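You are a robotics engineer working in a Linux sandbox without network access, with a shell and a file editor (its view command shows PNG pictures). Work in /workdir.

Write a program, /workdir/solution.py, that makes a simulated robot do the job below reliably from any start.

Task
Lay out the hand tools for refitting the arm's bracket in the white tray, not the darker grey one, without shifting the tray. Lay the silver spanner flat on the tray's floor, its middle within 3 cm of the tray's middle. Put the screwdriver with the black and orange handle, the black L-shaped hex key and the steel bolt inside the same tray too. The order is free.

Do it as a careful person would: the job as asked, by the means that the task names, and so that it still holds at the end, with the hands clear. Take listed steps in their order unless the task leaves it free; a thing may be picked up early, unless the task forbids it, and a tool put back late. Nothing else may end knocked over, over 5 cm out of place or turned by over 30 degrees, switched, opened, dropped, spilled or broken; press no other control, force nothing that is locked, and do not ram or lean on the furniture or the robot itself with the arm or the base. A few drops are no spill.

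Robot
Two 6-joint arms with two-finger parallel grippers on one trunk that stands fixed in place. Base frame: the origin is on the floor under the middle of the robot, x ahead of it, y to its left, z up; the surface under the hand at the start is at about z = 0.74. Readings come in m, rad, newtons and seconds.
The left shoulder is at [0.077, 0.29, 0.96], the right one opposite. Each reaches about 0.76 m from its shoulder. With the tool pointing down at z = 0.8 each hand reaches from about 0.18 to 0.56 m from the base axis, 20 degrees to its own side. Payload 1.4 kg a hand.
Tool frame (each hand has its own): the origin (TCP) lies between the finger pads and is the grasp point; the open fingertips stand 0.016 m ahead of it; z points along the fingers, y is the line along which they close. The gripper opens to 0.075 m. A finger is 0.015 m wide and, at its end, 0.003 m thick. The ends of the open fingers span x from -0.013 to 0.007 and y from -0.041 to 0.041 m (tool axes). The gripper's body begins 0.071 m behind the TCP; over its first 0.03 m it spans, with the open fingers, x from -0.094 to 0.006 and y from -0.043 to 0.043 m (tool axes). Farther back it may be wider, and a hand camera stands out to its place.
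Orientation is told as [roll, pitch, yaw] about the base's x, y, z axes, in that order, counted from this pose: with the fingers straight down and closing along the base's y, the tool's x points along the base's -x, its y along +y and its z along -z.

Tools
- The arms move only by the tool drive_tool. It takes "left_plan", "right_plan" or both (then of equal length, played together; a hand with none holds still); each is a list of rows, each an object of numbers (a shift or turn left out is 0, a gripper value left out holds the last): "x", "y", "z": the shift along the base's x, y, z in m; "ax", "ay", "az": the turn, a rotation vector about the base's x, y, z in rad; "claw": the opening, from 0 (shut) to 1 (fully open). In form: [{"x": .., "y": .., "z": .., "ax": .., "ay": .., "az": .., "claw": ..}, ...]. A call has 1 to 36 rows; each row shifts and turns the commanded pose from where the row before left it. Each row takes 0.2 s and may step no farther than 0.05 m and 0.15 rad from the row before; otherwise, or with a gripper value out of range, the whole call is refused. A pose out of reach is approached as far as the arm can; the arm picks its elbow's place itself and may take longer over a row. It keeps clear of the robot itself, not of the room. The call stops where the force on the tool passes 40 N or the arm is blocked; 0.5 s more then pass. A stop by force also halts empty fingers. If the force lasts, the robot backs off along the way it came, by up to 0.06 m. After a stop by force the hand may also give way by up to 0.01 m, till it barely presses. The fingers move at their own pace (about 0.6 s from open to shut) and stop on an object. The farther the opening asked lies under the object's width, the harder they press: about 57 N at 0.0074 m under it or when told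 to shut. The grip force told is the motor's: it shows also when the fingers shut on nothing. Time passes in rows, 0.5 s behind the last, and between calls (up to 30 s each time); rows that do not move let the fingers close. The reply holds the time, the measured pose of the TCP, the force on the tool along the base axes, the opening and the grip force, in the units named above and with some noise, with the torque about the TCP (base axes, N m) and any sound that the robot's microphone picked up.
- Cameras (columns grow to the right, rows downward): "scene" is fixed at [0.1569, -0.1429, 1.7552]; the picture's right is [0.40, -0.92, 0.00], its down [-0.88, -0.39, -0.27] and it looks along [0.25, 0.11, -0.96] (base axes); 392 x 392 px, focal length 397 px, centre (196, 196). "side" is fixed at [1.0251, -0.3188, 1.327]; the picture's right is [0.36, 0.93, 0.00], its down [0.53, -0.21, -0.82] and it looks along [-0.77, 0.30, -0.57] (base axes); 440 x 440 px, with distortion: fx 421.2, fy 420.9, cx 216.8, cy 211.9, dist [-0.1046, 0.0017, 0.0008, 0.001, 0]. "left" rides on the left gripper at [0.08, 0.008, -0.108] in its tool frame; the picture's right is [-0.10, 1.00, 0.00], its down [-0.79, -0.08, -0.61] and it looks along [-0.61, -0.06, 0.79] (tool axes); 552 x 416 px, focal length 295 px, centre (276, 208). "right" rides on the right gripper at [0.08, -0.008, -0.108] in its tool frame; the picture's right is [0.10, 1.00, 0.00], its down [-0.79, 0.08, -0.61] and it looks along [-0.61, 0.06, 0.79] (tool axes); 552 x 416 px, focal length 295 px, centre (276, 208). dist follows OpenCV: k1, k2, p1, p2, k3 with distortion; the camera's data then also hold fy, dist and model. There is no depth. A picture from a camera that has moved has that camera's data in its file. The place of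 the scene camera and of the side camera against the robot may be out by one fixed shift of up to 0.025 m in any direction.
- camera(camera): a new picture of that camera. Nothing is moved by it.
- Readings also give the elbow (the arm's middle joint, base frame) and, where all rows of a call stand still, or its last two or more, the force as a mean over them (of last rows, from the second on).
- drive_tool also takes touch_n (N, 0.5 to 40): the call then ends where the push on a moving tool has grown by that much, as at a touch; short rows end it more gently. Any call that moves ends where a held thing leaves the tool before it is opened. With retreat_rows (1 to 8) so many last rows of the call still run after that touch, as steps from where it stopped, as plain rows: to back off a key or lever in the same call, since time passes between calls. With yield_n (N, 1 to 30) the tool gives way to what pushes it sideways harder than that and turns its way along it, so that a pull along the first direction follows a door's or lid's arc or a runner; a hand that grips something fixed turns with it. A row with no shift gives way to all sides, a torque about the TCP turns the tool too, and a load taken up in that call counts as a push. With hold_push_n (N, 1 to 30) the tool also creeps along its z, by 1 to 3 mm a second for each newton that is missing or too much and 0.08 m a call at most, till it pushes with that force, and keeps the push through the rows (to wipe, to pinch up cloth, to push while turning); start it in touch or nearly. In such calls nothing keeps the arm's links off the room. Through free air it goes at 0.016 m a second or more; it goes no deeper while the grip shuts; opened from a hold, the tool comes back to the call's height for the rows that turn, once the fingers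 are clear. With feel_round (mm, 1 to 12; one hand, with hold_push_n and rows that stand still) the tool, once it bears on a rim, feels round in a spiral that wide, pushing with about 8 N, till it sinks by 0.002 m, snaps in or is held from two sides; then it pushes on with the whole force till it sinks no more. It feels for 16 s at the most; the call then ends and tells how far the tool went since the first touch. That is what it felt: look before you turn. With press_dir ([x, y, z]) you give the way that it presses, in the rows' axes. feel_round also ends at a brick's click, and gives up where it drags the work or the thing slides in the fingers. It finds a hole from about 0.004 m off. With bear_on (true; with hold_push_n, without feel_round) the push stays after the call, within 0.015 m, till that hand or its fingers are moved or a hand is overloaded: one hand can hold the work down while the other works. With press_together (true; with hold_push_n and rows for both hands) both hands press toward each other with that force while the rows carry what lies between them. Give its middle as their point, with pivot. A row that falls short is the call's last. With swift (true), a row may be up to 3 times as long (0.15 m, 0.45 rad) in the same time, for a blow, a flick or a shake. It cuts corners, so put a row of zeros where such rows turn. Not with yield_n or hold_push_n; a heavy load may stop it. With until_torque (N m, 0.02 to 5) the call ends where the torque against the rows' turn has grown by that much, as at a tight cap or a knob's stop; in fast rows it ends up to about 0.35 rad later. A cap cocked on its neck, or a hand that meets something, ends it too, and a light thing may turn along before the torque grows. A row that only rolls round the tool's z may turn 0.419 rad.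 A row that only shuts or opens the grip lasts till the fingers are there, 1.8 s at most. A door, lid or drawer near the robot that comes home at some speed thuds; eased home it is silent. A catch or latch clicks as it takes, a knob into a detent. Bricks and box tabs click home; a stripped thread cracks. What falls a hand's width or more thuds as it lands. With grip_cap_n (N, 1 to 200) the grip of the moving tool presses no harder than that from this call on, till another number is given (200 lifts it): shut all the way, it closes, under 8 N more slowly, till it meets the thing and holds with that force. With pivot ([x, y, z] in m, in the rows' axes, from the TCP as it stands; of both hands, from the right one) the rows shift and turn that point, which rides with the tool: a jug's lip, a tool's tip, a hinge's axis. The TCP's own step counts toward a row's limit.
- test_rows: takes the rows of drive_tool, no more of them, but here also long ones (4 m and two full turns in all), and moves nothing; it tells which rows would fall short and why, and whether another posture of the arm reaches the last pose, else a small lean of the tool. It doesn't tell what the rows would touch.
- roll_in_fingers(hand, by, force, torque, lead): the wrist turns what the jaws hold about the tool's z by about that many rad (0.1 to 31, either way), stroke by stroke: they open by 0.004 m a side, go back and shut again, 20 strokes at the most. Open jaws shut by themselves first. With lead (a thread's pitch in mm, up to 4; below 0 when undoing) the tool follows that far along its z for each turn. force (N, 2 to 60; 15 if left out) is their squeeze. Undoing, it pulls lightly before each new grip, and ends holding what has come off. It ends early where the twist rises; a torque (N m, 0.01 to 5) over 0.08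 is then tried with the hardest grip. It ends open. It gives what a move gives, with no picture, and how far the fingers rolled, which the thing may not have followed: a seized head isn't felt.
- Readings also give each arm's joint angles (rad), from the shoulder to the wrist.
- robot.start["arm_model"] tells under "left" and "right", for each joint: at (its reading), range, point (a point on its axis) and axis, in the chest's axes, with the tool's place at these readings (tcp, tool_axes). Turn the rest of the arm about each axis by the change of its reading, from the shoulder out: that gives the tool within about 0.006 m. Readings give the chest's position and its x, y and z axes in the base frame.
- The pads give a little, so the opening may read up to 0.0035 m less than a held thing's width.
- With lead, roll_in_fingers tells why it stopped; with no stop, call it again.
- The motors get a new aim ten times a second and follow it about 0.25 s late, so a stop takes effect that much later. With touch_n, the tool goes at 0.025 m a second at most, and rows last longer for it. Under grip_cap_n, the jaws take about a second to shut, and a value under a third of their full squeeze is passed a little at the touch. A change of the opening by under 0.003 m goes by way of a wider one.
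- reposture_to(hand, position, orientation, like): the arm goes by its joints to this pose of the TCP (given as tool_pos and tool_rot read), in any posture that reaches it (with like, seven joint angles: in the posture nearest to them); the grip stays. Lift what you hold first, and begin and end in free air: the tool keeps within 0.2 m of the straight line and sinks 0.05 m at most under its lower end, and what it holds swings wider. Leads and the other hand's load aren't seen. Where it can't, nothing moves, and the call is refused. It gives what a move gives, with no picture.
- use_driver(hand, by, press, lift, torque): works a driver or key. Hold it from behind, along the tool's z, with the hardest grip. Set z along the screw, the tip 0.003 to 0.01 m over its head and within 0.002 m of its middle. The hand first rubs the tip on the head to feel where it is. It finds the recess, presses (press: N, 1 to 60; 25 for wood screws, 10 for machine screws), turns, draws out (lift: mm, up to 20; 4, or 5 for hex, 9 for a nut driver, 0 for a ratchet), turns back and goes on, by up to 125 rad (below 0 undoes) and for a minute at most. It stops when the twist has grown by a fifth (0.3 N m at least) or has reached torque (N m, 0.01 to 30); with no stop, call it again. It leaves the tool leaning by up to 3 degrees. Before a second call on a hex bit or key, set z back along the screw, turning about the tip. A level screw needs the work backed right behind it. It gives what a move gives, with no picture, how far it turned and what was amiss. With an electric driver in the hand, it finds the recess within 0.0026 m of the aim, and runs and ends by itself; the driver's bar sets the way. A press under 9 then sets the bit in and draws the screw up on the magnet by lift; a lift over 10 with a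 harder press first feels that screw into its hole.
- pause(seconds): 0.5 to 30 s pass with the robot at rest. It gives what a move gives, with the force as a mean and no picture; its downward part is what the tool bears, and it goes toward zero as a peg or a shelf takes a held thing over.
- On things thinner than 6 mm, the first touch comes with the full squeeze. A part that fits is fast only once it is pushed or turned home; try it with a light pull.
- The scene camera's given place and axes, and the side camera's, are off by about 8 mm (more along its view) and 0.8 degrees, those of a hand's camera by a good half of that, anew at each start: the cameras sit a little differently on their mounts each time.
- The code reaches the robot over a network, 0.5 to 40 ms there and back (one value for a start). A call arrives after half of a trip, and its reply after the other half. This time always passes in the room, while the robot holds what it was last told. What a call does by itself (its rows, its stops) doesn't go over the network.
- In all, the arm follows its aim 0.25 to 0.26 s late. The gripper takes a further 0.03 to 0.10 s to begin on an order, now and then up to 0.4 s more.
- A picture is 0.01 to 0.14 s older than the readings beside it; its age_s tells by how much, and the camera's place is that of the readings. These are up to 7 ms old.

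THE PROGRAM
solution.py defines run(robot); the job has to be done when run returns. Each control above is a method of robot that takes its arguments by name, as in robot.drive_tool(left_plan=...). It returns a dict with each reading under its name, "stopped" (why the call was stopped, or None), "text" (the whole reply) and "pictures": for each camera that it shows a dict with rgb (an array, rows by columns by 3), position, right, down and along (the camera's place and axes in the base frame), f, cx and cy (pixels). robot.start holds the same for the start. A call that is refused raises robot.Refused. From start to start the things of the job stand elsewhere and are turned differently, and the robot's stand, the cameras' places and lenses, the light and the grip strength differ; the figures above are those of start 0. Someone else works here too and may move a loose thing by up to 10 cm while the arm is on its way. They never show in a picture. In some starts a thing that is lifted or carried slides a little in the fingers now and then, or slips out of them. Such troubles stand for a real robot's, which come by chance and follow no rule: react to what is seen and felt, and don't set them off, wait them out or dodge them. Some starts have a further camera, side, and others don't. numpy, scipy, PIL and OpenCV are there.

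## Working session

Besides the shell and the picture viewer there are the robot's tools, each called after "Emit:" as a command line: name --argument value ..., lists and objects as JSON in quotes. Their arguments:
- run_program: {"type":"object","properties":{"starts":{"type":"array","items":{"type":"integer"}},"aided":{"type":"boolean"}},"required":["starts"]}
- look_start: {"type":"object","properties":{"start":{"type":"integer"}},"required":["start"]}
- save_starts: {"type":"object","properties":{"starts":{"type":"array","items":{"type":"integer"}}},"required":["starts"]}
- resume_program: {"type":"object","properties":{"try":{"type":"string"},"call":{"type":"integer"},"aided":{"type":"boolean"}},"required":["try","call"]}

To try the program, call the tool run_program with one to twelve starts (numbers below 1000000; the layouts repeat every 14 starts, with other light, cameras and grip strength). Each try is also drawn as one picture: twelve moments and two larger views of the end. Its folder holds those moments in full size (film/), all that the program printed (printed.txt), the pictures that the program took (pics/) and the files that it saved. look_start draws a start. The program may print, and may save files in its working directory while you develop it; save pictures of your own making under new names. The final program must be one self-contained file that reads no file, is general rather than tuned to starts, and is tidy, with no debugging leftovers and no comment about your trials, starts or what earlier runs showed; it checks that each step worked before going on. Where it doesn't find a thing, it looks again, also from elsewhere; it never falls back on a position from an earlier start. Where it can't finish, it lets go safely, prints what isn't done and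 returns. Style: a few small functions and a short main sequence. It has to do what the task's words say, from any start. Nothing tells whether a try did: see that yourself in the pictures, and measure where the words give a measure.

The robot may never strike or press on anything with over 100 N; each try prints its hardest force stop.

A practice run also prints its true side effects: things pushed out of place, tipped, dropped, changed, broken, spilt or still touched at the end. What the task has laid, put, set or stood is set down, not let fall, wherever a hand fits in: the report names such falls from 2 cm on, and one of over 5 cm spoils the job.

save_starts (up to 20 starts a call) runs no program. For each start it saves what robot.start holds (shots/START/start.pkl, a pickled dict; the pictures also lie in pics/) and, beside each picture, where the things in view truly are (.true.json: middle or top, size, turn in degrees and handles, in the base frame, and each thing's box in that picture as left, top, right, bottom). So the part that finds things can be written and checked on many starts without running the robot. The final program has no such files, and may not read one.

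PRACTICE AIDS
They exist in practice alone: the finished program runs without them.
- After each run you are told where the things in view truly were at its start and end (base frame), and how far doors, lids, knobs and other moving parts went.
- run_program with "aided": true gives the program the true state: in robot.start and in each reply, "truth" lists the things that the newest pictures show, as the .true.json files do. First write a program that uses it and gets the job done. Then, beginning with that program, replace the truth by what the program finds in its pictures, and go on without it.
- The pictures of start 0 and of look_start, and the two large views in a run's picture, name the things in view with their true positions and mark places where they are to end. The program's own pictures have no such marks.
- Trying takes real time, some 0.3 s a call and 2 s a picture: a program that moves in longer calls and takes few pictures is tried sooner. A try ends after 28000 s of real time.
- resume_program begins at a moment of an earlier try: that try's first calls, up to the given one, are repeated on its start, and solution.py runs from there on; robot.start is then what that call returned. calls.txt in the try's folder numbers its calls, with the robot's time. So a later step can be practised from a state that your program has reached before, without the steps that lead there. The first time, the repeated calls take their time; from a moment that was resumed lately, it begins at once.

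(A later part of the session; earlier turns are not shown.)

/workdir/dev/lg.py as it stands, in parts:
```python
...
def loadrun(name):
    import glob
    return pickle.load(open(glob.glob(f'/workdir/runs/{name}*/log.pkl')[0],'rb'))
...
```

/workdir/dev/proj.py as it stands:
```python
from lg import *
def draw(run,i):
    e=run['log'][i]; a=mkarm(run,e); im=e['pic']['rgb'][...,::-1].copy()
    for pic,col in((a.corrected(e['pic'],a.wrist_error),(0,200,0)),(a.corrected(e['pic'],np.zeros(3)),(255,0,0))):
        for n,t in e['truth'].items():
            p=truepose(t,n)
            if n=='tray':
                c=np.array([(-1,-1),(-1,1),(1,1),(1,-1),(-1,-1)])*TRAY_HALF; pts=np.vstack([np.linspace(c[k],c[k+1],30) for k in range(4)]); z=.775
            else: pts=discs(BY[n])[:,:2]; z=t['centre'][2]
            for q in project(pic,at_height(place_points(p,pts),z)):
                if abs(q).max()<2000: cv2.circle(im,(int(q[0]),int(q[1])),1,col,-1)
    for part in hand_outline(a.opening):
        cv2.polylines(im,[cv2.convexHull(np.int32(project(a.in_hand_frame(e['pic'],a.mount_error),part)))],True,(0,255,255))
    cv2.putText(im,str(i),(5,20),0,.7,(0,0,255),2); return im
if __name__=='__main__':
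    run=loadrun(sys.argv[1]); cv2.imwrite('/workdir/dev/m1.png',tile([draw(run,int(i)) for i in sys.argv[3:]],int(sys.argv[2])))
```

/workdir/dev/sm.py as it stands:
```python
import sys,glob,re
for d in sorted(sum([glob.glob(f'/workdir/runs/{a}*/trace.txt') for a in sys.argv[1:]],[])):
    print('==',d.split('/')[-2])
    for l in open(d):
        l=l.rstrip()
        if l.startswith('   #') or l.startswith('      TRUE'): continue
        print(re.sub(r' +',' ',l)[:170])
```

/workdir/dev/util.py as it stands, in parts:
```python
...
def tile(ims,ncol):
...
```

Emit:
run_program --starts '[5,6,7,8,9,10,11,12,13]' --aided true

```text
start 5: the program ran to its end; ended at 213 s after 199 calls; force stops 0; side effects: none; picture: runs/012_start5/film.png
truly, at the start (base frame, m): spanner middle [0.414, -0.432, 0.744], turned 0.0 degrees; white tray top [0.473, -0.056, 0.743], turned -103.0 degrees; cross screwdriver middle [0.273, 0.235, 0.755], turned 63.0 degrees; white tray middle [0.473, -0.056, 0.757], turned -103.0 degrees; hex key middle [0.351, -0.29, 0.742], turned -18.0 degrees; bolt middle [0.256, -0.068, 0.749], turned -141.0 degrees; red wooden block middle [0.53, 0.22, 0.76], turned -110.0 degrees; yellow wooden block middle [0.63, 0.19, 0.76], turned -76.0 degrees
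truly, at the end (base frame, m): spanner middle [0.472, -0.058, 0.748], turned 61.0 degrees; white tray top [0.471, -0.054, 0.743], turned -103.0 degrees; cross screwdriver middle [0.422, -0.034, 0.759], turned -109.0 degrees; white tray middle [0.471, -0.054, 0.757], turned -103.0 degrees; hex key middle [0.49, -0.136, 0.746], turned 21.0 degrees; bolt middle [0.494, -0.104, 0.753], turned -120.0 degrees; green wooden block middle [0.52, 0.4, 0.76], turned -59.0 degrees; red wooden block middle [0.53, 0.22, 0.76], turned -110.0 degrees; yellow corn tub middle [0.53, 0.52, 0.768], turned -60.0 degrees; small cup middle [0.539, -0.538, 0.78], turned -110.0 degrees; blue wooden block middle [0.58, 0.3, 0.76], turned -93.0 degrees
truly, parts that move: yellow pole clamp slides from -547 (shut) to 514 (open) mm: -0 at the start, -0 to -0 on the way, -0 at the end
['not done: []']

start 6: the program ran to its end; ended at 251 s after 211 calls; force stops 0; side effects: none; picture: runs/012_start6/film.png
truly, at the start (base frame, m): spanner middle [0.423, -0.389, 0.744], turned 0.0 degrees; white tray top [0.55, -0.08, 0.743], turned -90.0 degrees; cross screwdriver middle [0.443, 0.157, 0.755], turned -36.0 degrees; white tray middle [0.55, -0.08, 0.757], turned -90.0 degrees; hex key middle [0.356, -0.18, 0.742], turned 136.0 degrees; bolt middle [0.295, 0.118, 0.749], turned 77.0 degrees; red wooden block middle [0.58, 0.22, 0.76], turned -110.0 degrees
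truly, at the end (base frame, m): spanner middle [0.555, -0.078, 0.748], turned -80.0 degrees; white tray top [0.549, -0.08, 0.743], turned -90.0 degrees; cross screwdriver middle [0.499, -0.072, 0.759], turned -88.0 degrees; white tray middle [0.549, -0.08, 0.757], turned -90.0 degrees; hex key middle [0.543, -0.141, 0.746], turned -90.0 degrees; bolt middle [0.601, -0.169, 0.753], turned 70.0 degrees; green wooden block middle [0.57, 0.4, 0.76], turned -59.0 degrees; red wooden block middle [0.58, 0.22, 0.76], turned -110.0 degrees; yellow corn tub middle [0.58, 0.52, 0.768], turned -60.0 degrees; small cup middle [0.589, -0.538, 0.78], turned -110.0 degrees; blue wooden block middle [0.63, 0.3, 0.76], turned -93.0 degrees
['not done: []']

start 7: the program ran to its end; ended at 246 s after 217 calls; force stops 0; side effects: none; picture: runs/012_start7/film.png
truly, at the start (base frame, m): spanner middle [0.562, -0.384, 0.744], turned 0.0 degrees; white tray top [0.545, -0.05, 0.743], turned 102.0 degrees; cross screwdriver middle [0.403, 0.259, 0.755], turned -56.0 degrees; white tray middle [0.545, -0.05, 0.757], turned 102.0 degrees; hex key middle [0.346, -0.109, 0.742], turned 72.0 degrees; bolt middle [0.285, 0.076, 0.749], turned -18.0 degrees; red wooden block middle [0.58, 0.27, 0.76], turned -110.0 degrees
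truly, at the end (base frame, m): spanner middle [0.554, -0.053, 0.748], turned 92.0 degrees; white tray top [0.554, -0.053, 0.743], turned 101.0 degrees; cross screwdriver middle [0.503, -0.037, 0.759], turned -67.0 degrees; white tray middle [0.554, -0.053, 0.757], turned 101.0 degrees; hex key middle [0.505, -0.128, 0.746], turned -79.0 degrees; bolt middle [0.517, 0.041, 0.753], turned -69.0 degrees; green wooden block middle [0.57, 0.45, 0.76], turned -59.0 degrees; red wooden block middle [0.58, 0.27, 0.76], turned -110.0 degrees; small cup middle [0.589, -0.488, 0.78], turned -110.0 degrees; blue wooden block middle [0.63, 0.35, 0.76], turned -93.0 degrees; yellow corn tub middle [0.58, 0.57, 0.768], turned -60.0 degrees
truly, parts that move: yellow pole clamp slides from -547 (shut) to 514 (open) mm: -0 at the start, -0 to -0 on the way, -0 at the end
['not done: []']

start 8: the program ran to its end; ended at 348 s after 311 calls; force stops 0; side effects: none; picture: runs/012_start8/film.png
truly, at the start (base frame, m): spanner middle [0.453, -0.251, 0.744], turned 0.0 degrees; white tray top [0.528, -0.019, 0.743], turned -83.0 degrees; cross screwdriver middle [0.388, 0.21, 0.755], turned 0.0 degrees; white tray middle [0.528, -0.019, 0.757], turned -83.0 degrees; hex key middle [0.31, -0.203, 0.742], turned 58.0 degrees; bolt middle [0.31, -0.063, 0.749], turned -143.0 degrees; yellow pole clamp middle [0.209, -0.55, 0.618], slid to -0.0 (shut -0.547, open 0.514); clamp thumb screw middle [0.2, -0.58, 0.617], turned to 0.0 degrees (shut 0.0, open 180.0); small cup middle [0.589, -0.488, 0.78], turned -110.0 degrees; red wooden block middle [0.58, 0.27, 0.76], turned -110.0 degrees
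truly, at the end (base frame, m): spanner middle [0.531, -0.019, 0.748], turned -79.0 degrees; white tray top [0.527, -0.018, 0.743], turned -82.0 degrees; cross screwdriver middle [0.483, -0.026, 0.759], turned -78.0 degrees; white tray middle [0.527, -0.018, 0.757], turned -82.0 degrees; hex key middle [0.574, -0.099, 0.746], turned 10.0 degrees; bolt middle [0.563, 0.055, 0.753], turned -101.0 degrees; green wooden block middle [0.57, 0.45, 0.76], turned -59.0 degrees; red wooden block middle [0.58, 0.27, 0.76], turned -110.0 degrees; small cup middle [0.589, -0.488, 0.78], turned -110.0 degrees; blue wooden block middle [0.63, 0.35, 0.76], turned -93.0 degrees
truly, parts that move: yellow pole clamp slides from -547 (shut) to 514 (open) mm: -0 at the start, -0 to -0 on the way, -0 at the end; clamp thumb screw turns from 0 (shut) to 180 (open) degrees: 0 at the start, 0 to 0 on the way, 0 at the end; microphone mute button slides from 0 (shut) to 2 (open) mm: -0 at the start, -0 to -0 on the way, -0 at the end
['not done: []']

start 9: the program ran to its end; ended at 232 s after 204 calls; force stops 0; side effects: none; picture: runs/012_start9/film.png
truly, at the start (base frame, m): spanner middle [0.425, -0.259, 0.744], turned 0.0 degrees; white tray top [0.51, -0.046, 0.743], turned -102.0 degrees; cross screwdriver middle [0.434, 0.281, 0.755], turned 138.0 degrees; white tray middle [0.51, -0.046, 0.757], turned -102.0 degrees; hex key middle [0.291, -0.075, 0.742], turned 167.0 degrees; bolt middle [0.357, 0.159, 0.749], turned -170.0 degrees; yellow pole clamp middle [0.209, -0.55, 0.618], slid to -0.0 (shut -0.547, open 0.514); red wooden block middle [0.58, 0.27, 0.76], turned -110.0 degrees; small cup middle [0.589, -0.488, 0.78], turned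 -110.0 degrees; blue wooden block middle [0.63, 0.35, 0.76], turned -93.0 degrees; yellow wooden block middle [0.68, 0.24, 0.76], turned -76.0 degrees
truly, at the end (base frame, m): spanner middle [0.516, -0.043, 0.748], turned 60.0 degrees; white tray top [0.511, -0.047, 0.743], turned -103.0 degrees; cross screwdriver middle [0.448, -0.036, 0.759], turned -108.0 degrees; white tray middle [0.511, -0.047, 0.757], turned -103.0 degrees; hex key middle [0.555, -0.124, 0.746], turned -100.0 degrees; bolt middle [0.519, 0.035, 0.753], turned -110.0 degrees; green wooden block middle [0.57, 0.45, 0.76], turned -59.0 degrees; red wooden block middle [0.58, 0.27, 0.76], turned -110.0 degrees; small cup middle [0.589, -0.488, 0.78], turned -110.0 degrees; blue wooden block middle [0.63, 0.35, 0.76], turned -93.0 degrees; yellow corn tub middle [0.58, 0.57, 0.768], turned -60.0 degrees
truly, parts that move: yellow pole clamp slides from -547 (shut) to 514 (open) mm: -0 at the start, -0 to -0 on the way, -0 at the end
['not done: []']

start 10: the program ran to its end; ended at 365 s after 306 calls; force stops 0; side effects: none; picture: runs/012_start10/film.png
truly, at the start (base frame, m): spanner middle [0.513, -0.327, 0.744], turned 0.0 degrees; white tray top [0.55, -0.03, 0.743], turned -90.0 degrees; cross screwdriver middle [0.453, 0.338, 0.755], turned 94.0 degrees; white tray middle [0.55, -0.03, 0.757], turned -90.0 degrees; hex key middle [0.279, -0.237, 0.742], turned 136.0 degrees; bolt middle [0.383, 0.008, 0.749], turned 151.0 degrees; red wooden block middle [0.58, 0.27, 0.76], turned -110.0 degrees; yellow pole clamp middle [0.209, -0.55, 0.618], slid to -0.0 (shut -0.547, open 0.514); clamp thumb screw middle [0.2, -0.58, 0.617], turned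 to 0.0 degrees (shut 0.0, open 180.0); small cup middle [0.589, -0.488, 0.78], turned -110.0 degrees; yellow wooden block middle [0.68, 0.24, 0.76], turned -76.0 degrees; blue wooden block middle [0.63, 0.35, 0.76], turned -93.0 degrees
truly, at the end (base frame, m): spanner middle [0.547, -0.031, 0.748], turned 71.0 degrees; white tray top [0.548, -0.03, 0.743], turned -90.0 degrees; cross screwdriver middle [0.494, -0.034, 0.759], turned -101.0 degrees; white tray middle [0.548, -0.03, 0.757], turned -90.0 degrees; hex key middle [0.587, -0.092, 0.746], turned -110.0 degrees; bolt middle [0.383, 0.008, 0.749], turned 151.0 degrees; green wooden block middle [0.57, 0.45, 0.76], turned -59.0 degrees; red wooden block middle [0.58, 0.27, 0.76], turned -110.0 degrees; small cup middle [0.589, -0.488, 0.78], turned -110.0 degrees; blue wooden block middle [0.63, 0.35, 0.76], turned -93.0 degrees; yellow corn tub middle [0.58, 0.57, 0.768], turned -60.0 degrees
truly, parts that move: yellow pole clamp slides from -547 (shut) to 514 (open) mm: -0 at the start, -0 to -0 on the way, -0 at the end; clamp thumb screw turns from 0 (shut) to 180 (open) degrees: 0 at the start, 0 to 0 on the way, 0 at the end; microphone mute button slides from 0 (shut) to 2 (open) mm: -0 at the start, -0 to -0 on the way, -0 at the end
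['not done: []']

start 11: the program ran to its end; ended at 1465 s after 1131 calls; force stops 0; side effects: none; picture: runs/012_start11/film.png
truly, at the start (base frame, m): spanner middle [0.527, -0.275, 0.744], turned 0.0 degrees; white tray top [0.534, 0.036, 0.743], turned 0.0 degrees; cross screwdriver middle [0.309, 0.256, 0.755], turned -173.0 degrees; white tray middle [0.534, 0.036, 0.757], turned 0.0 degrees; hex key middle [0.317, -0.255, 0.742], turned -114.0 degrees; bolt middle [0.353, 0.017, 0.749], turned 84.0 degrees; red wooden block middle [0.53, 0.27, 0.76], turned -110.0 degrees; small cup middle [0.539, -0.488, 0.78], turned -110.0 degrees; yellow wooden block middle [0.63, 0.24, 0.76], turned -76.0 degrees; blue wooden block middle [0.58, 0.35, 0.76], turned -93.0 degrees; green wooden block middle [0.52, 0.45, 0.76], turned -59.0 degrees
truly, at the end (base frame, m): spanner middle [0.539, 0.039, 0.748], turned -10.0 degrees; white tray top [0.534, 0.035, 0.743], turned 0.0 degrees; cross screwdriver middle [0.309, 0.256, 0.755], turned -173.0 degrees; white tray middle [0.534, 0.035, 0.757], turned 0.0 degrees; hex key middle [0.47, -0.007, 0.746], turned -40.0 degrees; bolt middle [0.479, 0.1, 0.753], turned 178.0 degrees; green wooden block middle [0.52, 0.45, 0.76], turned -59.0 degrees; red wooden block middle [0.53, 0.27, 0.76], turned -110.0 degrees; small cup middle [0.539, -0.488, 0.78], turned -110.0 degrees; blue wooden block middle [0.58, 0.35, 0.76], turned -93.0 degrees; yellow corn tub middle [0.53, 0.57, 0.768], turned -60.0 degrees; yellow wooden block middle [0.63, 0.24, 0.76], turned -76.0 degrees
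truly, parts that move: microphone mute button slides from 0 (shut) to 2 (open) mm: -0 at the start, -0 to -0 on the way, -0 at the end
["not done: ['screwdriver']"]

start 12: the program ran to its end; ended at 372 s after 327 calls; force stops 0; side effects: none; picture: runs/012_start12/film.png
truly, at the start (base frame, m): spanner middle [0.402, -0.256, 0.744], turned 0.0 degrees; white tray top [0.569, 0.005, 0.743], turned 90.0 degrees; cross screwdriver middle [0.434, 0.283, 0.755], turned -63.0 degrees; white tray middle [0.569, 0.005, 0.757], turned 90.0 degrees; hex key middle [0.357, -0.045, 0.742], turned -12.0 degrees; bolt middle [0.32, 0.196, 0.749], turned -25.0 degrees; red wooden block middle [0.58, 0.32, 0.76], turned -110.0 degrees; yellow wooden block middle [0.68, 0.29, 0.76], turned -76.0 degrees; blue wooden block middle [0.63, 0.4, 0.76], turned -93.0 degrees; green wooden block middle [0.57, 0.5, 0.76], turned -59.0 degrees
truly, at the end (base frame, m): spanner middle [0.566, 0.002, 0.748], turned 62.0 degrees; white tray top [0.568, 0.005, 0.743], turned 90.0 degrees; cross screwdriver middle [0.507, -0.01, 0.759], turned -101.0 degrees; white tray middle [0.568, 0.005, 0.757], turned 90.0 degrees; hex key middle [0.579, -0.076, 0.746], turned 21.0 degrees; bolt middle [0.574, 0.078, 0.749], turned -90.0 degrees; red wooden block middle [0.58, 0.32, 0.76], turned -110.0 degrees; small cup middle [0.589, -0.438, 0.78], turned -110.0 degrees; green wooden block middle [0.57, 0.5, 0.76], turned -59.0 degrees; yellow pole clamp middle [0.21, -0.5, 0.618], slid to -0.0 (shut -0.547, open 0.514); blue wooden block middle [0.63, 0.4, 0.76], turned -93.0 degrees
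truly, parts that move: yellow pole clamp slides from -547 (shut) to 514 (open) mm: -0 at the start, -0 to -0 on the way, -0 at the end
['not done: []']

start 13: the program ran to its end; ended at 573 s after 401 calls; force stops 0; side effects: none; picture: runs/012_start13/film.png
truly, at the start (base frame, m): spanner middle [0.403, -0.231, 0.744], turned 0.0 degrees; white tray top [0.491, -0.059, 0.743], turned 1.0 degrees; cross screwdriver middle [0.326, 0.172, 0.755], turned 125.0 degrees; white tray middle [0.491, -0.059, 0.757], turned 1.0 degrees; hex key middle [0.251, -0.203, 0.742], turned 115.0 degrees; bolt middle [0.253, -0.024, 0.749], turned -147.0 degrees; red wooden block middle [0.53, 0.27, 0.76], turned -110.0 degrees
truly, at the end (base frame, m): spanner middle [0.495, -0.056, 0.748], turned -10.0 degrees; white tray top [0.491, -0.059, 0.743], turned 1.0 degrees; cross screwdriver middle [0.326, 0.172, 0.755], turned 125.0 degrees; white tray middle [0.491, -0.059, 0.757], turned 1.0 degrees; hex key middle [0.428, -0.124, 0.746], turned 150.0 degrees; bolt middle [0.521, -0.12, 0.753], turned -52.0 degrees; green wooden block middle [0.52, 0.45, 0.76], turned -59.0 degrees; red wooden block middle [0.53, 0.27, 0.76], turned -110.0 degrees; small cup middle [0.539, -0.488, 0.78], turned -110.0 degrees; blue wooden block middle [0.58, 0.35, 0.76], turned -93.0 degrees; yellow wooden block middle [0.63, 0.24, 0.76], turned -76.0 degrees
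truly, parts that move: yellow pole clamp slides from -547 (shut) to 514 (open) mm: -0 at the start, -0 to -0 on the way, -0 at the end; clamp thumb screw turns from 0 (shut) to 180 (open) degrees: 0 at the start, 0 to 0 on the way, 0 at the end
["not done: ['screwdriver']"]
```

```bash
cd /workdir
for s in 5 6 7 8 9 10 12; do echo "== $s"; python3 dev/sm.py 012_start$s | grep -E "^(spanner|screwdriver|hex key|bolt):|landed|down" | cut -c1-75 | tr '\n' ';'; echo; done; python3 dev/sm.py 012_start11 | grep -A14 -m2 "plan screwdriver" | cut -c1-110; python3 dev/sm.py 012_start13 | grep -E "screwdriver" | head -24| cut -c1-110
```

```text
== 5
down -0.001;landed 0.0015;down 0.001;landed 0.0057;down -0.0013;landed 0.0009;down 0.0006;landed 0.0025;
== 6
down -0.0002;landed 0.0005;down 0.0017;landed 0.0086;down -0.0005;landed -0.0006;down 0.0031;landed 0.0046;
== 7
down -0.0021;landed 0.0012;down 0.0045;landed 0.01;down 0.0005;landed -0.0012;down 0.0061;landed 0.009;
== 8
down -0.0006;landed 0.0012;down 0.0006;screwdriver: the left arm was stopped: stopped in row 12 (left hand): the h;down 0.0016;landed 0.0051;down -0.0034;hex key: the right arm was stopped: stopped in row 1 (right hand): the held;down -0.0021;landed -0.0005;down 0.0077;bolt: it is not in the fingers;down 0.0045;landed 0.004;
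== 9
down 0.0011;landed 0.0048;down -0.0011;landed 0.0031;down -0.0006;landed 0.0051;down -0.001;landed 0.0045;
== 10
down -0.0008;landed 0.0036;down 0.0009;landed 0.0073;down 0.0282;hex key: the fingers met something above the table;down 0.0473;hex key: the fingers met something above the table;down -0.0007;landed 0.0018;bolt: no hand can bring it to the tray;bolt: it does not stay in one place;
== 12
down -0.0064;spanner: the right arm was stopped: stopped in row 12 (right hand): the hel;down -0.006;landed -0.0027;down -0.0026;screwdriver: it is not in the fingers;down -0.0012;landed 0.0006;down -0.0028;landed -0.0038;bolt: no hand can bring it to the tray;down -0.0066;bolt: the left arm was stopped: stopped in row 1 (left hand): the held thin;down -0.0002;landed -0.0003;
plan screwdriver left cost 1.74 0 [180. 25. 0.] 0.0 [ 0.573 0.093 -3.1416 1. ]
fit screwdriver 0.53 [ 0.3791 0.2613 -3.0069 1. ]
screwdriver: it is not where it was expected
fit screwdriver 0.42 [0.5451 0.2649 0.9025 1. ]
fit screwdriver 0.33 [ 0.6767 -0.1625 1.3714 1. ]
fit screwdriver 0.68 [ 0.3628 0.2551 -3.0269 1. ]
fit screwdriver 0.38 [0.3683 0.259 0.2942 1. ]
fit screwdriver 0.27 [ 0.5733 -0.2189 0.1047 1. ]
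fit screwdriver 0.28 [ 0.4245 -0.4851 -0.8778 1. ]
fit screwdriver 0.44 [ 0.5088 0.2764 -0.1347 1. ]
fit screwdriver 0.67 [ 0.3616 0.2704 -3.0269 1. ]
fit screwdriver 0.34 [0.7291 0.0378 1.9097 1. ]
fit screwdriver 0.21 [ 0.7893 -0.1193 2.7627 1. ]
fit screwdriver 0.3 [ 0.7931 -0.6487 3.0569 1. ]
fit screwdriver 0.27 [ 0.5469 -0.2948 0.1047 1. ]
--
plan screwdriver left cost 1.75 0 [180. 25. 0.] 0.0 [ 0.573 0.093 -3.1416 1. ]
fit screwdriver 0.57 [ 0.3826 0.2612 -3.0222 1. ]
plan screwdriver left cost 1.75 0 [180. 25. 0.] 0.0 [ 0.573 0.093 -3.1416 1. ]
fit screwdriver 0.55 [ 0.3856 0.2652 -3.0022 1. ]
screwdriver: it is not where it was expected
fit screwdriver 0.42 [0.5439 0.2649 0.9025 1. ]
fit screwdriver 0.33 [ 0.6768 -0.1627 1.3714 1. ]
fit screwdriver 0.69 [ 0.363 0.2548 -3.0369 1. ]
fit screwdriver 0.37 [ 0.3629 0.258 -2.9969 1. ]
fit screwdriver 0.28 [ 0.5761 -0.2172 0.0947 1. ]
fit screwdriver 0.27 [ 0.4766 0.0342 -0.1394 1. ]
fit screwdriver 0.44 [ 0.5078 0.2759 -0.1347 1. ]
fit screwdriver 0.67 [ 0.3603 0.2714 -3.0169 1. ]
fit screwdriver 0.33 [0.7292 0.0378 1.9097 1. ]
fit screwdriver 0.21 [ 0.7886 -0.1203 2.7627 1. ]
fit screwdriver 0.52 [ 0.3474 0.1222 -0.9925 1. ]
fit screwdriver 0.49 [ 0.5384 -0.2438 3.0369 1. ]
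fit screwdriver 0.8 [0.3585 0.1263 2.1891 1. ]
plan screwdriver left cost 1.94 0 [180. 32. 0.] 0.0 [ 0.5407 -0.0097 2.9671 1. ]
fit screwdriver 0.64 [ 0.1858 -0.0127 1.4961 1. ]
screwdriver: no hand can bring it to the tray
fit screwdriver 0.51 [ 0.3471 0.1216 -0.9772 1. ]
fit screwdriver 0.39 [ 0.4166 -0.0455 -0.1794 1. ]
fit screwdriver 0.8 [0.3581 0.1271 2.1891 1. ]
plan screwdriver left cost 1.94 0 [180. 32. 0.] 0.0 [ 0.5407 -0.0097 2.9671 1. ]
fit screwdriver 0.66 [ 0.1863 -0.0492 1.4961 1. ]
screwdriver: no hand can bring it to the tray
fit screwdriver 0.52 [ 0.3465 0.1221 -0.9925 1. ]
fit screwdriver 0.35 [ 0.3454 0.1157 -0.3742 1. ]
fit screwdriver 0.79 [0.3578 0.1274 2.1891 1. ]
plan screwdriver left cost 1.94 0 [180. 32. 0.] 0.0 [ 0.5407 -0.0097 2.9671 1. ]
fit screwdriver 0.63 [ 0.1869 -0.0147 1.4961 1. ]
screwdriver: no hand can bring it to the tray
fit screwdriver 0.52 [ 0.3465 0.1224 -0.9972 1. ]
fit screwdriver 0.35 [ 0.3443 0.1157 -0.3742 1. ]
fit screwdriver 0.79 [0.3578 0.1268 2.1891 1. ]
plan screwdriver left cost 1.94 0 [180. 32. 0.] 0.0 [ 0.5407 -0.0097 2.9671 1. ]
fit screwdriver 0.61 [ 0.1862 -0.0251 1.4961 1. ]
screwdriver: no hand can bring it to the trayTraceback (most recent call last):
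  File "/workdir/dev/sm.py", line 7, in <module>
    print(re.sub(r' +',' ',l)[:170])
    ~~~~~^^^^^^^^^^^^^^^^^^^^^^^^^^^
BrokenPipeError: [Errno 32] Broken pipe
```

```bash
cd /workdir && grep -B3 -m1 "fit screwdriver 0.53" runs/012_start11/trace.txt | cut -c1-150; grep -B3 -m1 "fit screwdriver 0.64" runs/012_start13/trace.txt | cut -c1-150; grep -B7 "^down 0.0[24]" runs/012_start10/trace.txt | cut -c1-150 | sed 's/  */ /g'; python3 dev/sm.py 012_start10 | grep -E "bolt" | cut -c1-90
```

```text
   #121 t153.6 r 18 [-0.1865, -0.3942, 0.159] {} 1.0 -> [0.2697, -0.3572, 0.9934] [0.045, 0.035, -0.004] F [-1.2, 0.9, -1.5] op 0.0748 0.2  
   #122 t155.8 l 8 [0.0448, -0.1288, -0.1596] {} 1.0 -> [0.3126, 0.2327, 0.837] [-0.016, -0.46, 0.162] F [0.5, 0.9, 2.1] op 0.0753 0.2  
   #124 picture 29 left
fit screwdriver 0.53 [ 0.3791  0.2613 -3.0069  1.    ]
   #69 t78.7 r 15 [-0.1669, -0.3111, 0.1439] {} 1.0 -> [0.269, -0.3594, 0.993] [0.021, 0.021, -0.012] F [-1.2, 1.2, -1.9] op 0.0751 0.1  
   #70 t82.6 l 17 [0.0403, -0.17, -0.1655] {} 1.0 -> [0.3126, 0.192, 0.8268] [0.002, -0.534, -0.938] F [-2.1, 1.7, 1.0] op 0.0752 0.1  
   #72 picture 12 left
fit screwdriver 0.64 [ 0.1858 -0.0127  1.4961  1.    ]
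 #156 t172.6 r 1 [0, 0, -0.003] {} -> [0.2808, -0.2211, 0.7843] [-0.042, -0.405, -0.693] F [-0.9, 0.2, 1.4] op 0.0269 0.1 
 #157 t173.3 r 1 [0, 0, -0.003] {} -> [0.2807, -0.2211, 0.7843] [-0.042, -0.405, -0.693] F [-0.1, -0.1, 2.8] op 0.0269 0.1 ["right hand out of rea
 #158 t174.1 r 1 [0, 0, -0.003] {} -> [0.2807, -0.2211, 0.7843] [-0.042, -0.405, -0.693] F [0.1, -0.6, 0.8] op 0.0269 0.0 ["right hand out of reac
 #159 t174.8 r 1 [0, 0, -0.003] {} -> [0.2807, -0.2212, 0.7843] [-0.043, -0.405, -0.693] F [0.6, -0.5, 1.3] op 0.0269 0.0 ["right hand out of reac
 #160 t175.5 r 1 [0, 0, -0.003] {} -> [0.2807, -0.2212, 0.7842] [-0.043, -0.405, -0.693] F [-0.8, 0.4, 2.1] op 0.0269 0.2 ["right hand out of reac
 #161 t176.3 r 1 [0, 0, -0.003] {} -> [0.2807, -0.2212, 0.7842] [-0.043, -0.405, -0.693] F [-1.3, -0.4, 1.7] op 0.0269 0.0 
 #162 t177.0 r 1 [0, 0, -0.003] {} -> [0.2806, -0.2212, 0.7842] [-0.043, -0.405, -0.693] F [-0.1, -0.8, 1.8] op 0.0269 0.0 ["right hand out of rea
down 0.0282
--
 #206 t216.3 r 1 [0, 0, -0.003] {} -> [0.2859, -0.2231, 0.8036] [-0.058, -0.544, -0.707] F [0.8, 1.0, 0.5] op 0.027 0.1 
 #207 t217.0 r 1 [0, 0, -0.003] {} -> [0.2859, -0.2232, 0.8036] [-0.058, -0.544, -0.707] F [-0.1, 1.5, 0.9] op 0.027 0.0 
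 #208 t217.7 r 1 [0, 0, -0.003] {} -> [0.2859, -0.2232, 0.8036] [-0.058, -0.544, -0.707] F [1.1, 1.0, 0.7] op 0.027 0.0 
 #209 t218.5 r 1 [0, 0, -0.003] {} -> [0.2857, -0.2233, 0.8034] [-0.058, -0.544, -0.707] F [0.1, 0.3, 1.2] op 0.027 0.1 ["right hand out of reach,
 #210 t219.2 r 1 [0, 0, -0.003] {} -> [0.2857, -0.2233, 0.8034] [-0.058, -0.544, -0.707] F [0.3, 1.5, 0.9] op 0.027 0.2 ["right hand out of reach,
 #211 t219.9 r 1 [0, 0, -0.003] {} -> [0.2857, -0.2233, 0.8034] [-0.058, -0.544, -0.707] F [-0.6, 0.9, 0.2] op 0.027 0.0 
 #212 t220.7 r 1 [0, 0, -0.003] {} -> [0.2857, -0.2233, 0.8033] [-0.058, -0.544, -0.707] F [-0.5, 0.7, 2.0] op 0.027 0.0 
down 0.0473
fit bolt 0.78 [0.3828 0.0088 2.698 1. ]
plan bolt left cost 3.14 0 [180. 32. 0.] 0.0 [0.6007 0.0667 2.7925 1. ]
fit bolt 0.76 [ 0.5999 -0.0927 -1.8202 1. ]
plan bolt right cost 6.25 0 [180. 32. -12.] -12.0 [ 0.6096 -0.0934 -1.9199 1. ]
fit bolt 0.68 [ 0.5809 -0.0767 -1.8802 1. ]
plan bolt right cost 5.44 0 [180. 32. -12.] -12.0 [ 0.6096 -0.0934 -1.9199 1. ]
fit bolt 0.68 [ 0.7128 -0.0384 -1.5208 1. ]
bolt: no hand can bring it to the tray
fit bolt 0.79 [0.3793 0.0108 2.698 1. ]
plan bolt left cost 2.98 0 [180. 32. 0.] 0.0 [0.6007 0.0667 2.7925 1. ]
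fit bolt 0.75 [ 0.6 -0.0928 -1.875 1. ]
plan bolt right cost 6.07 0 [180. 32. -12.] -12.0 [ 0.6096 -0.0934 -1.9199 1. ]
fit bolt 0.57 [ 0.4149 0.1082 -1.6702 1. ]
plan bolt left cost 4.9 0 [180. 0. 0.] -12.0 [ 0.5505 0.047 -1.9199 1. ]
fit bolt 0.61 [ 0.5631 0.0114 -2.2491 1. ]
plan bolt right cost 6.7 0 [180. 32. -12.] -12.0 [ 0.6096 -0.0934 -1.9199 1. ]
fit bolt 0.79 [ 0.5757 -0.0699 1.2119 1. ]
bolt: it does not stay in one place
fit bolt 0.8 [ 0.5802 -0.0709 1.2119 1. ]
fit bolt 0.8 [ 0.5802 -0.0719 1.2119 1. ]
```

```bash
cd /workdir && grep -m1 "out of reach" runs/012_start10/trace.txt | cut -c130-500; grep -A3 "plan bolt left cost 3.14" runs/012_start10/trace.txt | cut -c1-130; grep -c "out of reach" runs/01[02]*/trace.txt; cd dev && python3 - <<'EOF'
from proj import *
ims=[]
for r,i in (('012_start11',29),('012_start13',12),('012_start2' and '010_start2',13)):
    run=loadrun(r); ims.append(draw(run,i))
run=loadrun('012_start10')
n=int([l for l in open('/workdir/runs/012_start10/trace.txt').read().split('plan bolt left cost 3.14')[1].split('\n') if 'picture' in l][0].split()[2]); ims.append(draw(run,n))
cv2.imwrite('m1.png',tile(ims,2))
EOF
```

```text
69 0.1  ["right hand out of reach, approached as far as the arm can: row 1 (row 1: the arm would meet the robot's body; short by 0.009 m and 0.0 rad)"]
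plan bolt left cost 3.14 0 [180.  32.   0.] 0.0 [0.6007 0.0667 2.7925 1.    ]
   #256 t271.1 r 20 [-0.2635, -0.2201, 0.144] {} 1.0 -> [0.2715, -0.3615, 0.9937] [0.01, 0.012, 0.071] F [2.5, 0.3, -2.0] op 0.074
   #257 t274.4 l 14 [0.0387, -0.3154, -0.1709] {} 1.0 -> [0.3061, 0.0479, 0.8265] [0.058, -0.576, -0.522] F [-1.4, 2.9, 1.3] op 0.
   #259 picture 26 left
runs/010_start0/trace.txt:0
runs/010_start1/trace.txt:1
runs/010_start2/trace.txt:4
runs/010_start3/trace.txt:0
runs/012_start10/trace.txt:42
runs/012_start11/trace.txt:0
runs/012_start12/trace.txt:0
runs/012_start13/trace.txt:0
runs/012_start5/trace.txt:0
runs/012_start6/trace.txt:0
runs/012_start7/trace.txt:0
runs/012_start8/trace.txt:0
runs/012_start9/trace.txt:0
```

View /workdir/dev/m1.png

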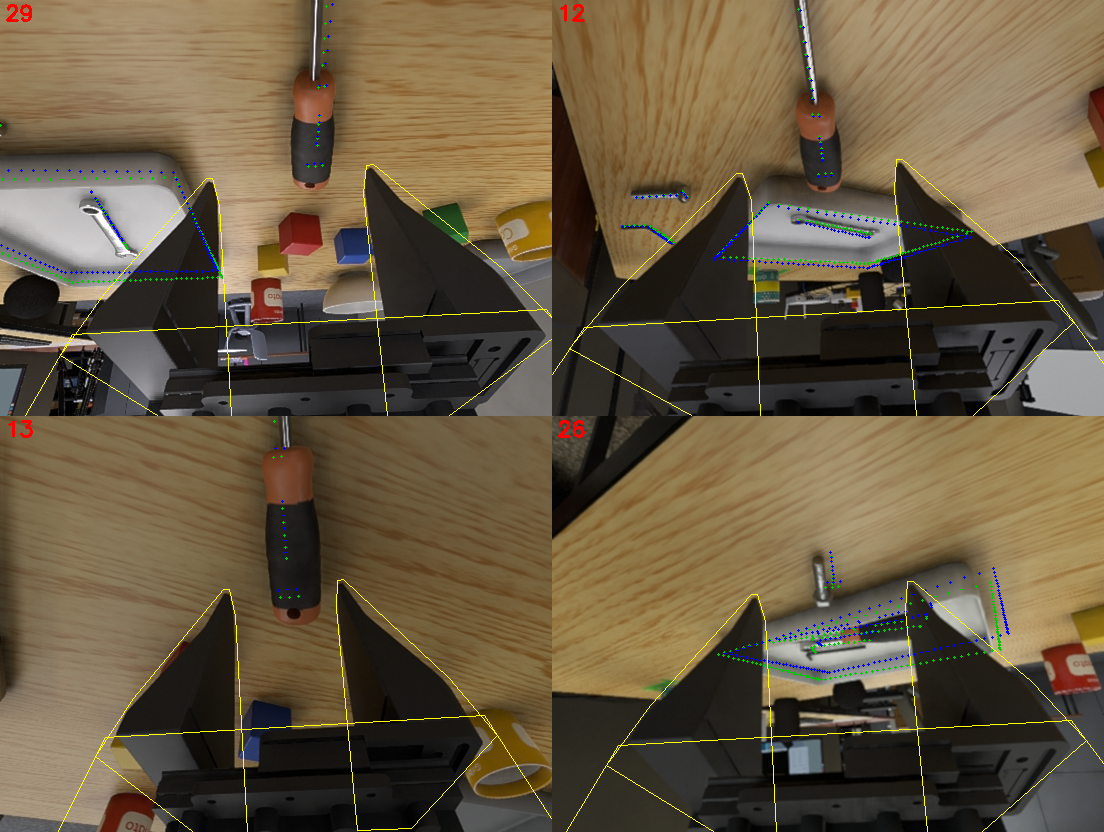

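```bash
cd /workdir && c() { sed 's/  */ /g; s/ {} / /' | cut -c1-${1:-140}; }; grep -B2 "TRUE tray" runs/012_start7/trace.txt | tail -n +4 | c; echo ---; grep -h "out of reach" runs/010_start[12]/trace.txt | c 260; echo ---; grep -B9 -A4 "^down 0.0077" runs/012_start8/trace.txt | c; echo ---; grep -B9 -A8 "^landed -0.0003" runs/012_start12/trace.txt | c
```

```text
--
 TRUE spanner [0.553, -0.054, 0.748] yaw 91.0 tilt 1 [0.742, 0.753]
 TRUE screwdriver [0.507, -0.038, 0.759] yaw -79.0 tilt 0 [0.744, 0.775]
 TRUE tray [0.554, -0.053, 0.757] yaw 101.0 tilt 0 [0.74, 0.775]
---
 #117 t133.8 r 3 [0.0039, 0.0307, -0.0539] 0.36 -> [0.2203, -0.1182, 0.8135] [0.016, -0.029, 1.238] F [-0.1, -1.1, 0.5] op 0.0273 0.0 ["right hand out of reach, approached as far as the arm can: row 3 (row 3: the arm would meet the robot's body; short by 0.009
 #283 t330.1 l 1 [0, 0, 0.004] -> [0.2629, 0.1979, 0.7611] [-0.089, -0.341, 1.017] F [-1.8, 1.1, 10.2] op 0.0316 0.0 ["left hand out of reach, approached as far as the arm can: row 1 (row 1: the arm would meet the robot's body; short by 0.003 m and 0.0 rad)"]
 #285 t331.8 l 4 [0.0, 0.0, 0.0649] -> [0.2641, 0.1969, 0.7616] [-0.094, -0.34, 1.019] F [-0.5, 0.8, 3.7] op 0.0083 49.9 ["left hand out of reach, approached as far as the arm can: row 1 (row 1: the arm would meet the robot's body; short by 0.007 m and 0.0 rad
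 #286 t332.5 l 4 [0.0, 0.0, 0.0644] -> [0.2641, 0.1969, 0.7616] [-0.094, -0.34, 1.019] F [0.6, 0.5, 4.0] op 0.0083 50.2 ["left hand out of reach, approached as far as the arm can: row 1 (row 1: the arm would meet the robot's body; short by 0.01 m and 0.0 rad)"
 #287 t333.2 l 4 [0.0, 0.0, 0.0644] -> [0.2641, 0.1969, 0.7616] [-0.094, -0.34, 1.019] F [0.5, 0.7, 3.4] op 0.0083 50.1 ["left hand out of reach, approached as far as the arm can: row 1 (row 1: the arm would meet the robot's body; short by 0.01 m and 0.0 rad)"
---
 #225 t248.0 l 1 [0.0046, 0.0004, -0.012] -> [0.3255, -0.062, 0.7929] [-0.04, -0.459, 0.733] F [2.5, -4.8, -0.7] op 0.0318 0.1 
 #226 t248.7 l 1 [-0.0009, 0.0017, -0.012] -> [0.3256, -0.0617, 0.7867] [-0.044, -0.457, 0.728] F [-0.8, 0.7, 2.2] op 0.0318 0.0 
 #227 t249.4 l 1 [-0.001, 0.0014, -0.0102] -> [0.3231, -0.0586, 0.7742] [-0.021, -0.463, 0.722] F [-0.5, 1.8, 2.8] op 0.0318 0.1 
 #228 t250.1 l 1 [0.0015, -0.0017, -0.0061] -> [0.3245, -0.0607, 0.7672] [-0.025, -0.461, 0.722] F [0.0, -2.0, 0.2] op 0.0318 0.1 
 #229 t250.8 l 1 [0.0001, 0.0004, -0.0037] -> [0.3256, -0.0624, 0.7663] [-0.033, -0.461, 0.726] F [-1.4, 0.8, 1.8] op 0.0318 0.1 
 #230 t251.6 l 1 [0, 0, -0.003] -> [0.3255, -0.0623, 0.764] [-0.031, -0.461, 0.726] F [-1.4, 0.8, 4.4] op 0.0318 0.1 
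 #231 t252.3 l 1 [-0.0009, 0.002, -0.003] -> [0.3256, -0.0624, 0.7642] [-0.031, -0.461, 0.726] F [1.0, -3.4, 3.6] op 0.0314 0.0 
 #232 t253.0 l 1 [0, 0, -0.003] -> [0.3256, -0.0625, 0.7639] [-0.031, -0.461, 0.726] F [-0.1, -2.9, 4.9] op 0.0314 0.1 
 #233 t253.7 l 1 [0, 0, -0.003] -> [0.3254, -0.0626, 0.7637] [-0.033, -0.461, 0.724] F [-0.2, -1.6, 7.4] op 0.0314 0.1 
down 0.0077
 #234 t254.4 l 1 [0, 0, 0.004] -> [0.3256, -0.0623, 0.764] [-0.033, -0.461, 0.724] F [-1.8, -2.0, 5.8] op 0.0314 0.0 
 #235 t255.4 l 1 [0, 0, 0] 0.0 -> [0.3266, -0.0635, 0.7641] [-0.042, -0.461, 0.733] F [-0.3, -1.6, 3.8] op 0.0183 57.1 
 TRUE bolt [0.311, -0.065, 0.749] yaw -147.0 tilt 1 [0.74, 0.758]
bolt: it is not in the fingers
---
 TRUE bolt [0.57, 0.078, 0.76] yaw -88.0 tilt 165 [0.748, 0.771]
 #298 t330.5 l 1 [0, 0, -0.003] -> [0.5691, 0.0859, 0.7617] [-0.129, -0.002, 1.594] F [-4.7, 1.5, 1.6] op 0.0086 59.9 
 TRUE bolt [0.569, 0.078, 0.756] yaw -88.0 tilt 165 [0.745, 0.768]
 #299 t331.2 l 1 [0, 0, -0.003] -> [0.5688, 0.0867, 0.7592] [-0.127, -0.002, 1.595] F [-5.6, 2.7, 1.1] op 0.0086 59.8 
 TRUE bolt [0.569, 0.079, 0.754] yaw -88.0 tilt 165 [0.742, 0.765]
 #300 t331.9 l 1 [0, 0, -0.003] -> [0.5701, 0.0859, 0.7585] [-0.133, 0.0, 1.594] F [-7.0, 3.1, 1.4] op 0.0086 59.6 
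 TRUE bolt [0.571, 0.078, 0.753] yaw -88.0 tilt 165 [0.742, 0.765]
 #301 t332.6 l 1 [0, 0, -0.003] -> [0.5721, 0.0852, 0.7587] [-0.143, 0.003, 1.593] F [0.1, 0.0, 1.5] op 0.0086 60.1 
 TRUE bolt [0.573, 0.077, 0.753] yaw -88.0 tilt 164 [0.742, 0.765]
landed -0.0003
 #302 t333.3 l 1 [0, 0, 0.004] -> [0.5721, 0.0853, 0.7588] [-0.143, 0.003, 1.593] F [-1.4, 1.2, 0.7] op 0.0086 60.0 
 #303 t334.2 l 1 [0, 0, 0] 0.32 -> [0.572, 0.0851, 0.7588] [-0.143, 0.003, 1.593] F [-1.8, 1.1, 0.4] op 0.0245 0.0 
 TRUE bolt [0.574, 0.078, 0.749] yaw -90.0 tilt 172 [0.737, 0.762]
 #304 t335.8 l 5 [0.0, 0.0, 0.0672] -> [0.5673, 0.0871, 0.8101] [-0.115, -0.007, 1.595] F [-2.0, 0.2, -2.6] op 0.0245 0.1 
 #305 t336.6 l 1 [0.0, 0.0, 0.0159] -> [0.5674, 0.0862, 0.8273] [-0.114, -0.007, 1.594] F [-8.2, 3.5, -1.4] op 0.0245 0.0 
 #306 t338.0 l 2 [-0.017, -0.0302, 0.0265] 1.0 -> [0.5521, 0.0537, 0.8577] [-0.146, 0.009, 1.59] F [2.3, -1.2, -1.1] op 0.0751 0.0 
 #308 picture 39 left
fit bolt 0.7 [0.5757 0.0855 1.5608 1. ]
```

```bash
cd /workdir && c() { sed 's/  */ /g; s/ {} / /' | cut -c1-${1:-140}; }; grep -B9 "TRUE tray" runs/012_start7/trace.txt | tail -n 10 | c; echo; head -c 1500 runs/008_start0/printed.txt; echo; head -c 2500 runs/009_start0/printed.txt; ls runs/009_start0
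```

```text
 #101 t114.0 l 1 [0, 0, -0.003] -> [0.4873, -0.0143, 0.7697] [0.028, -0.485, -1.377] F [-9.3, 7.0, 6.5] op 0.0304 57.0 
 #102 t114.7 l 1 [0, 0, -0.003] -> [0.4876, -0.0143, 0.7693] [0.028, -0.487, -1.377] F [-5.3, 4.3, 6.1] op 0.0304 57.0 
 #103 t115.4 l 1 [0, 0, -0.003] -> [0.4876, -0.0144, 0.769] [0.026, -0.487, -1.377] F [-5.6, 5.2, 7.6] op 0.0304 57.7 
 #104 t116.1 l 1 [0, 0, -0.003] -> [0.4882, -0.0154, 0.769] [0.03, -0.491, -1.377] F [-2.2, 3.2, 8.1] op 0.0304 57.1 
landed 0.01
 #105 t116.8 l 1 [0, 0, 0.004] -> [0.4888, -0.0146, 0.7696] [0.03, -0.492, -1.377] F [-5.1, 3.8, 6.7] op 0.0304 57.3 
 #106 t117.8 l 1 [0, 0, 0] 0.6133333333333334 -> [0.4897, -0.0184, 0.7697] [0.034, -0.506, -1.382] F [-2.6, 1.7, 6.0] op 0.046 0.0 
 TRUE spanner [0.553, -0.054, 0.748] yaw 91.0 tilt 1 [0.742, 0.753]
 TRUE screwdriver [0.507, -0.038, 0.759] yaw -79.0 tilt 0 [0.744, 0.775]
 TRUE tray [0.554, -0.053, 0.757] yaw 101.0 tilt 0 [0.74, 0.775]

right hand would fall short: row 1, 2 (row 1: the arm would meet the other arm; short by 0.049 m and 0.0 rad; no clear posture reaches the last pose from here; it does with the tool turned by [0.192, 0.192, 0.0] rad about the base axes)
0.05 0.756 ['0.360/0.280 joint', '0.360/0.244 joint', '0.360/0.310 joint', '0.360/0.368 joint', '0.360/0.424 joint', '0.360/0.299 joint']
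0.05 0.826 ['0.360/0.280 joint', '0.360/0.244 joint', '0.360/0.310 joint', '0.360/0.368 joint', '0.360/0.424 joint', '0.360/0.299 joint']
-0.1 0.756 ['0.169/0.089 body', '0.307/0.191 body', '0.214/0.164 body', '0.226/0.234 body', '0.275/0.339 body', '0.214/0.152 body']
-0.1 0.826 ['0.169/0.089 body', '0.185/0.070 body', '0.206/0.156 body', '0.218/0.226 body', '0.234/0.298 body', '0.206/0.144 body']
-0.25 0.756 ['0.202/0.122 body', '0.307/0.191 body', '0.214/0.164 body', '0.226/0.234 body', '0.360/0.424 joint', '0.214/0.152 body']
-0.25 0.826 ['0.218/0.138 body', '0.234/0.118 body', '0.206/0.156 body', '0.218/0.226 body', '0.360/0.424 joint', '0.206/0.144 body']

0.0 0.756 ......... BBBBBBBBB BBB...... BBBB..... BBBBBBB.. BBB......
0.0 0.826 ......... B........ BBB...... BBBB..... BBBB..... BB.......
-0.12 0.756 ......... BBBBBBBBB BBB...... BBBB..... BBBBBBB.. BBB......
-0.12 0.826 ......... B........ BBB...... BBBB..... BBBBB.... BB.......
['every row is in reach']
calls.txt
film
film.png
pics
printed.txt
solution.py
```

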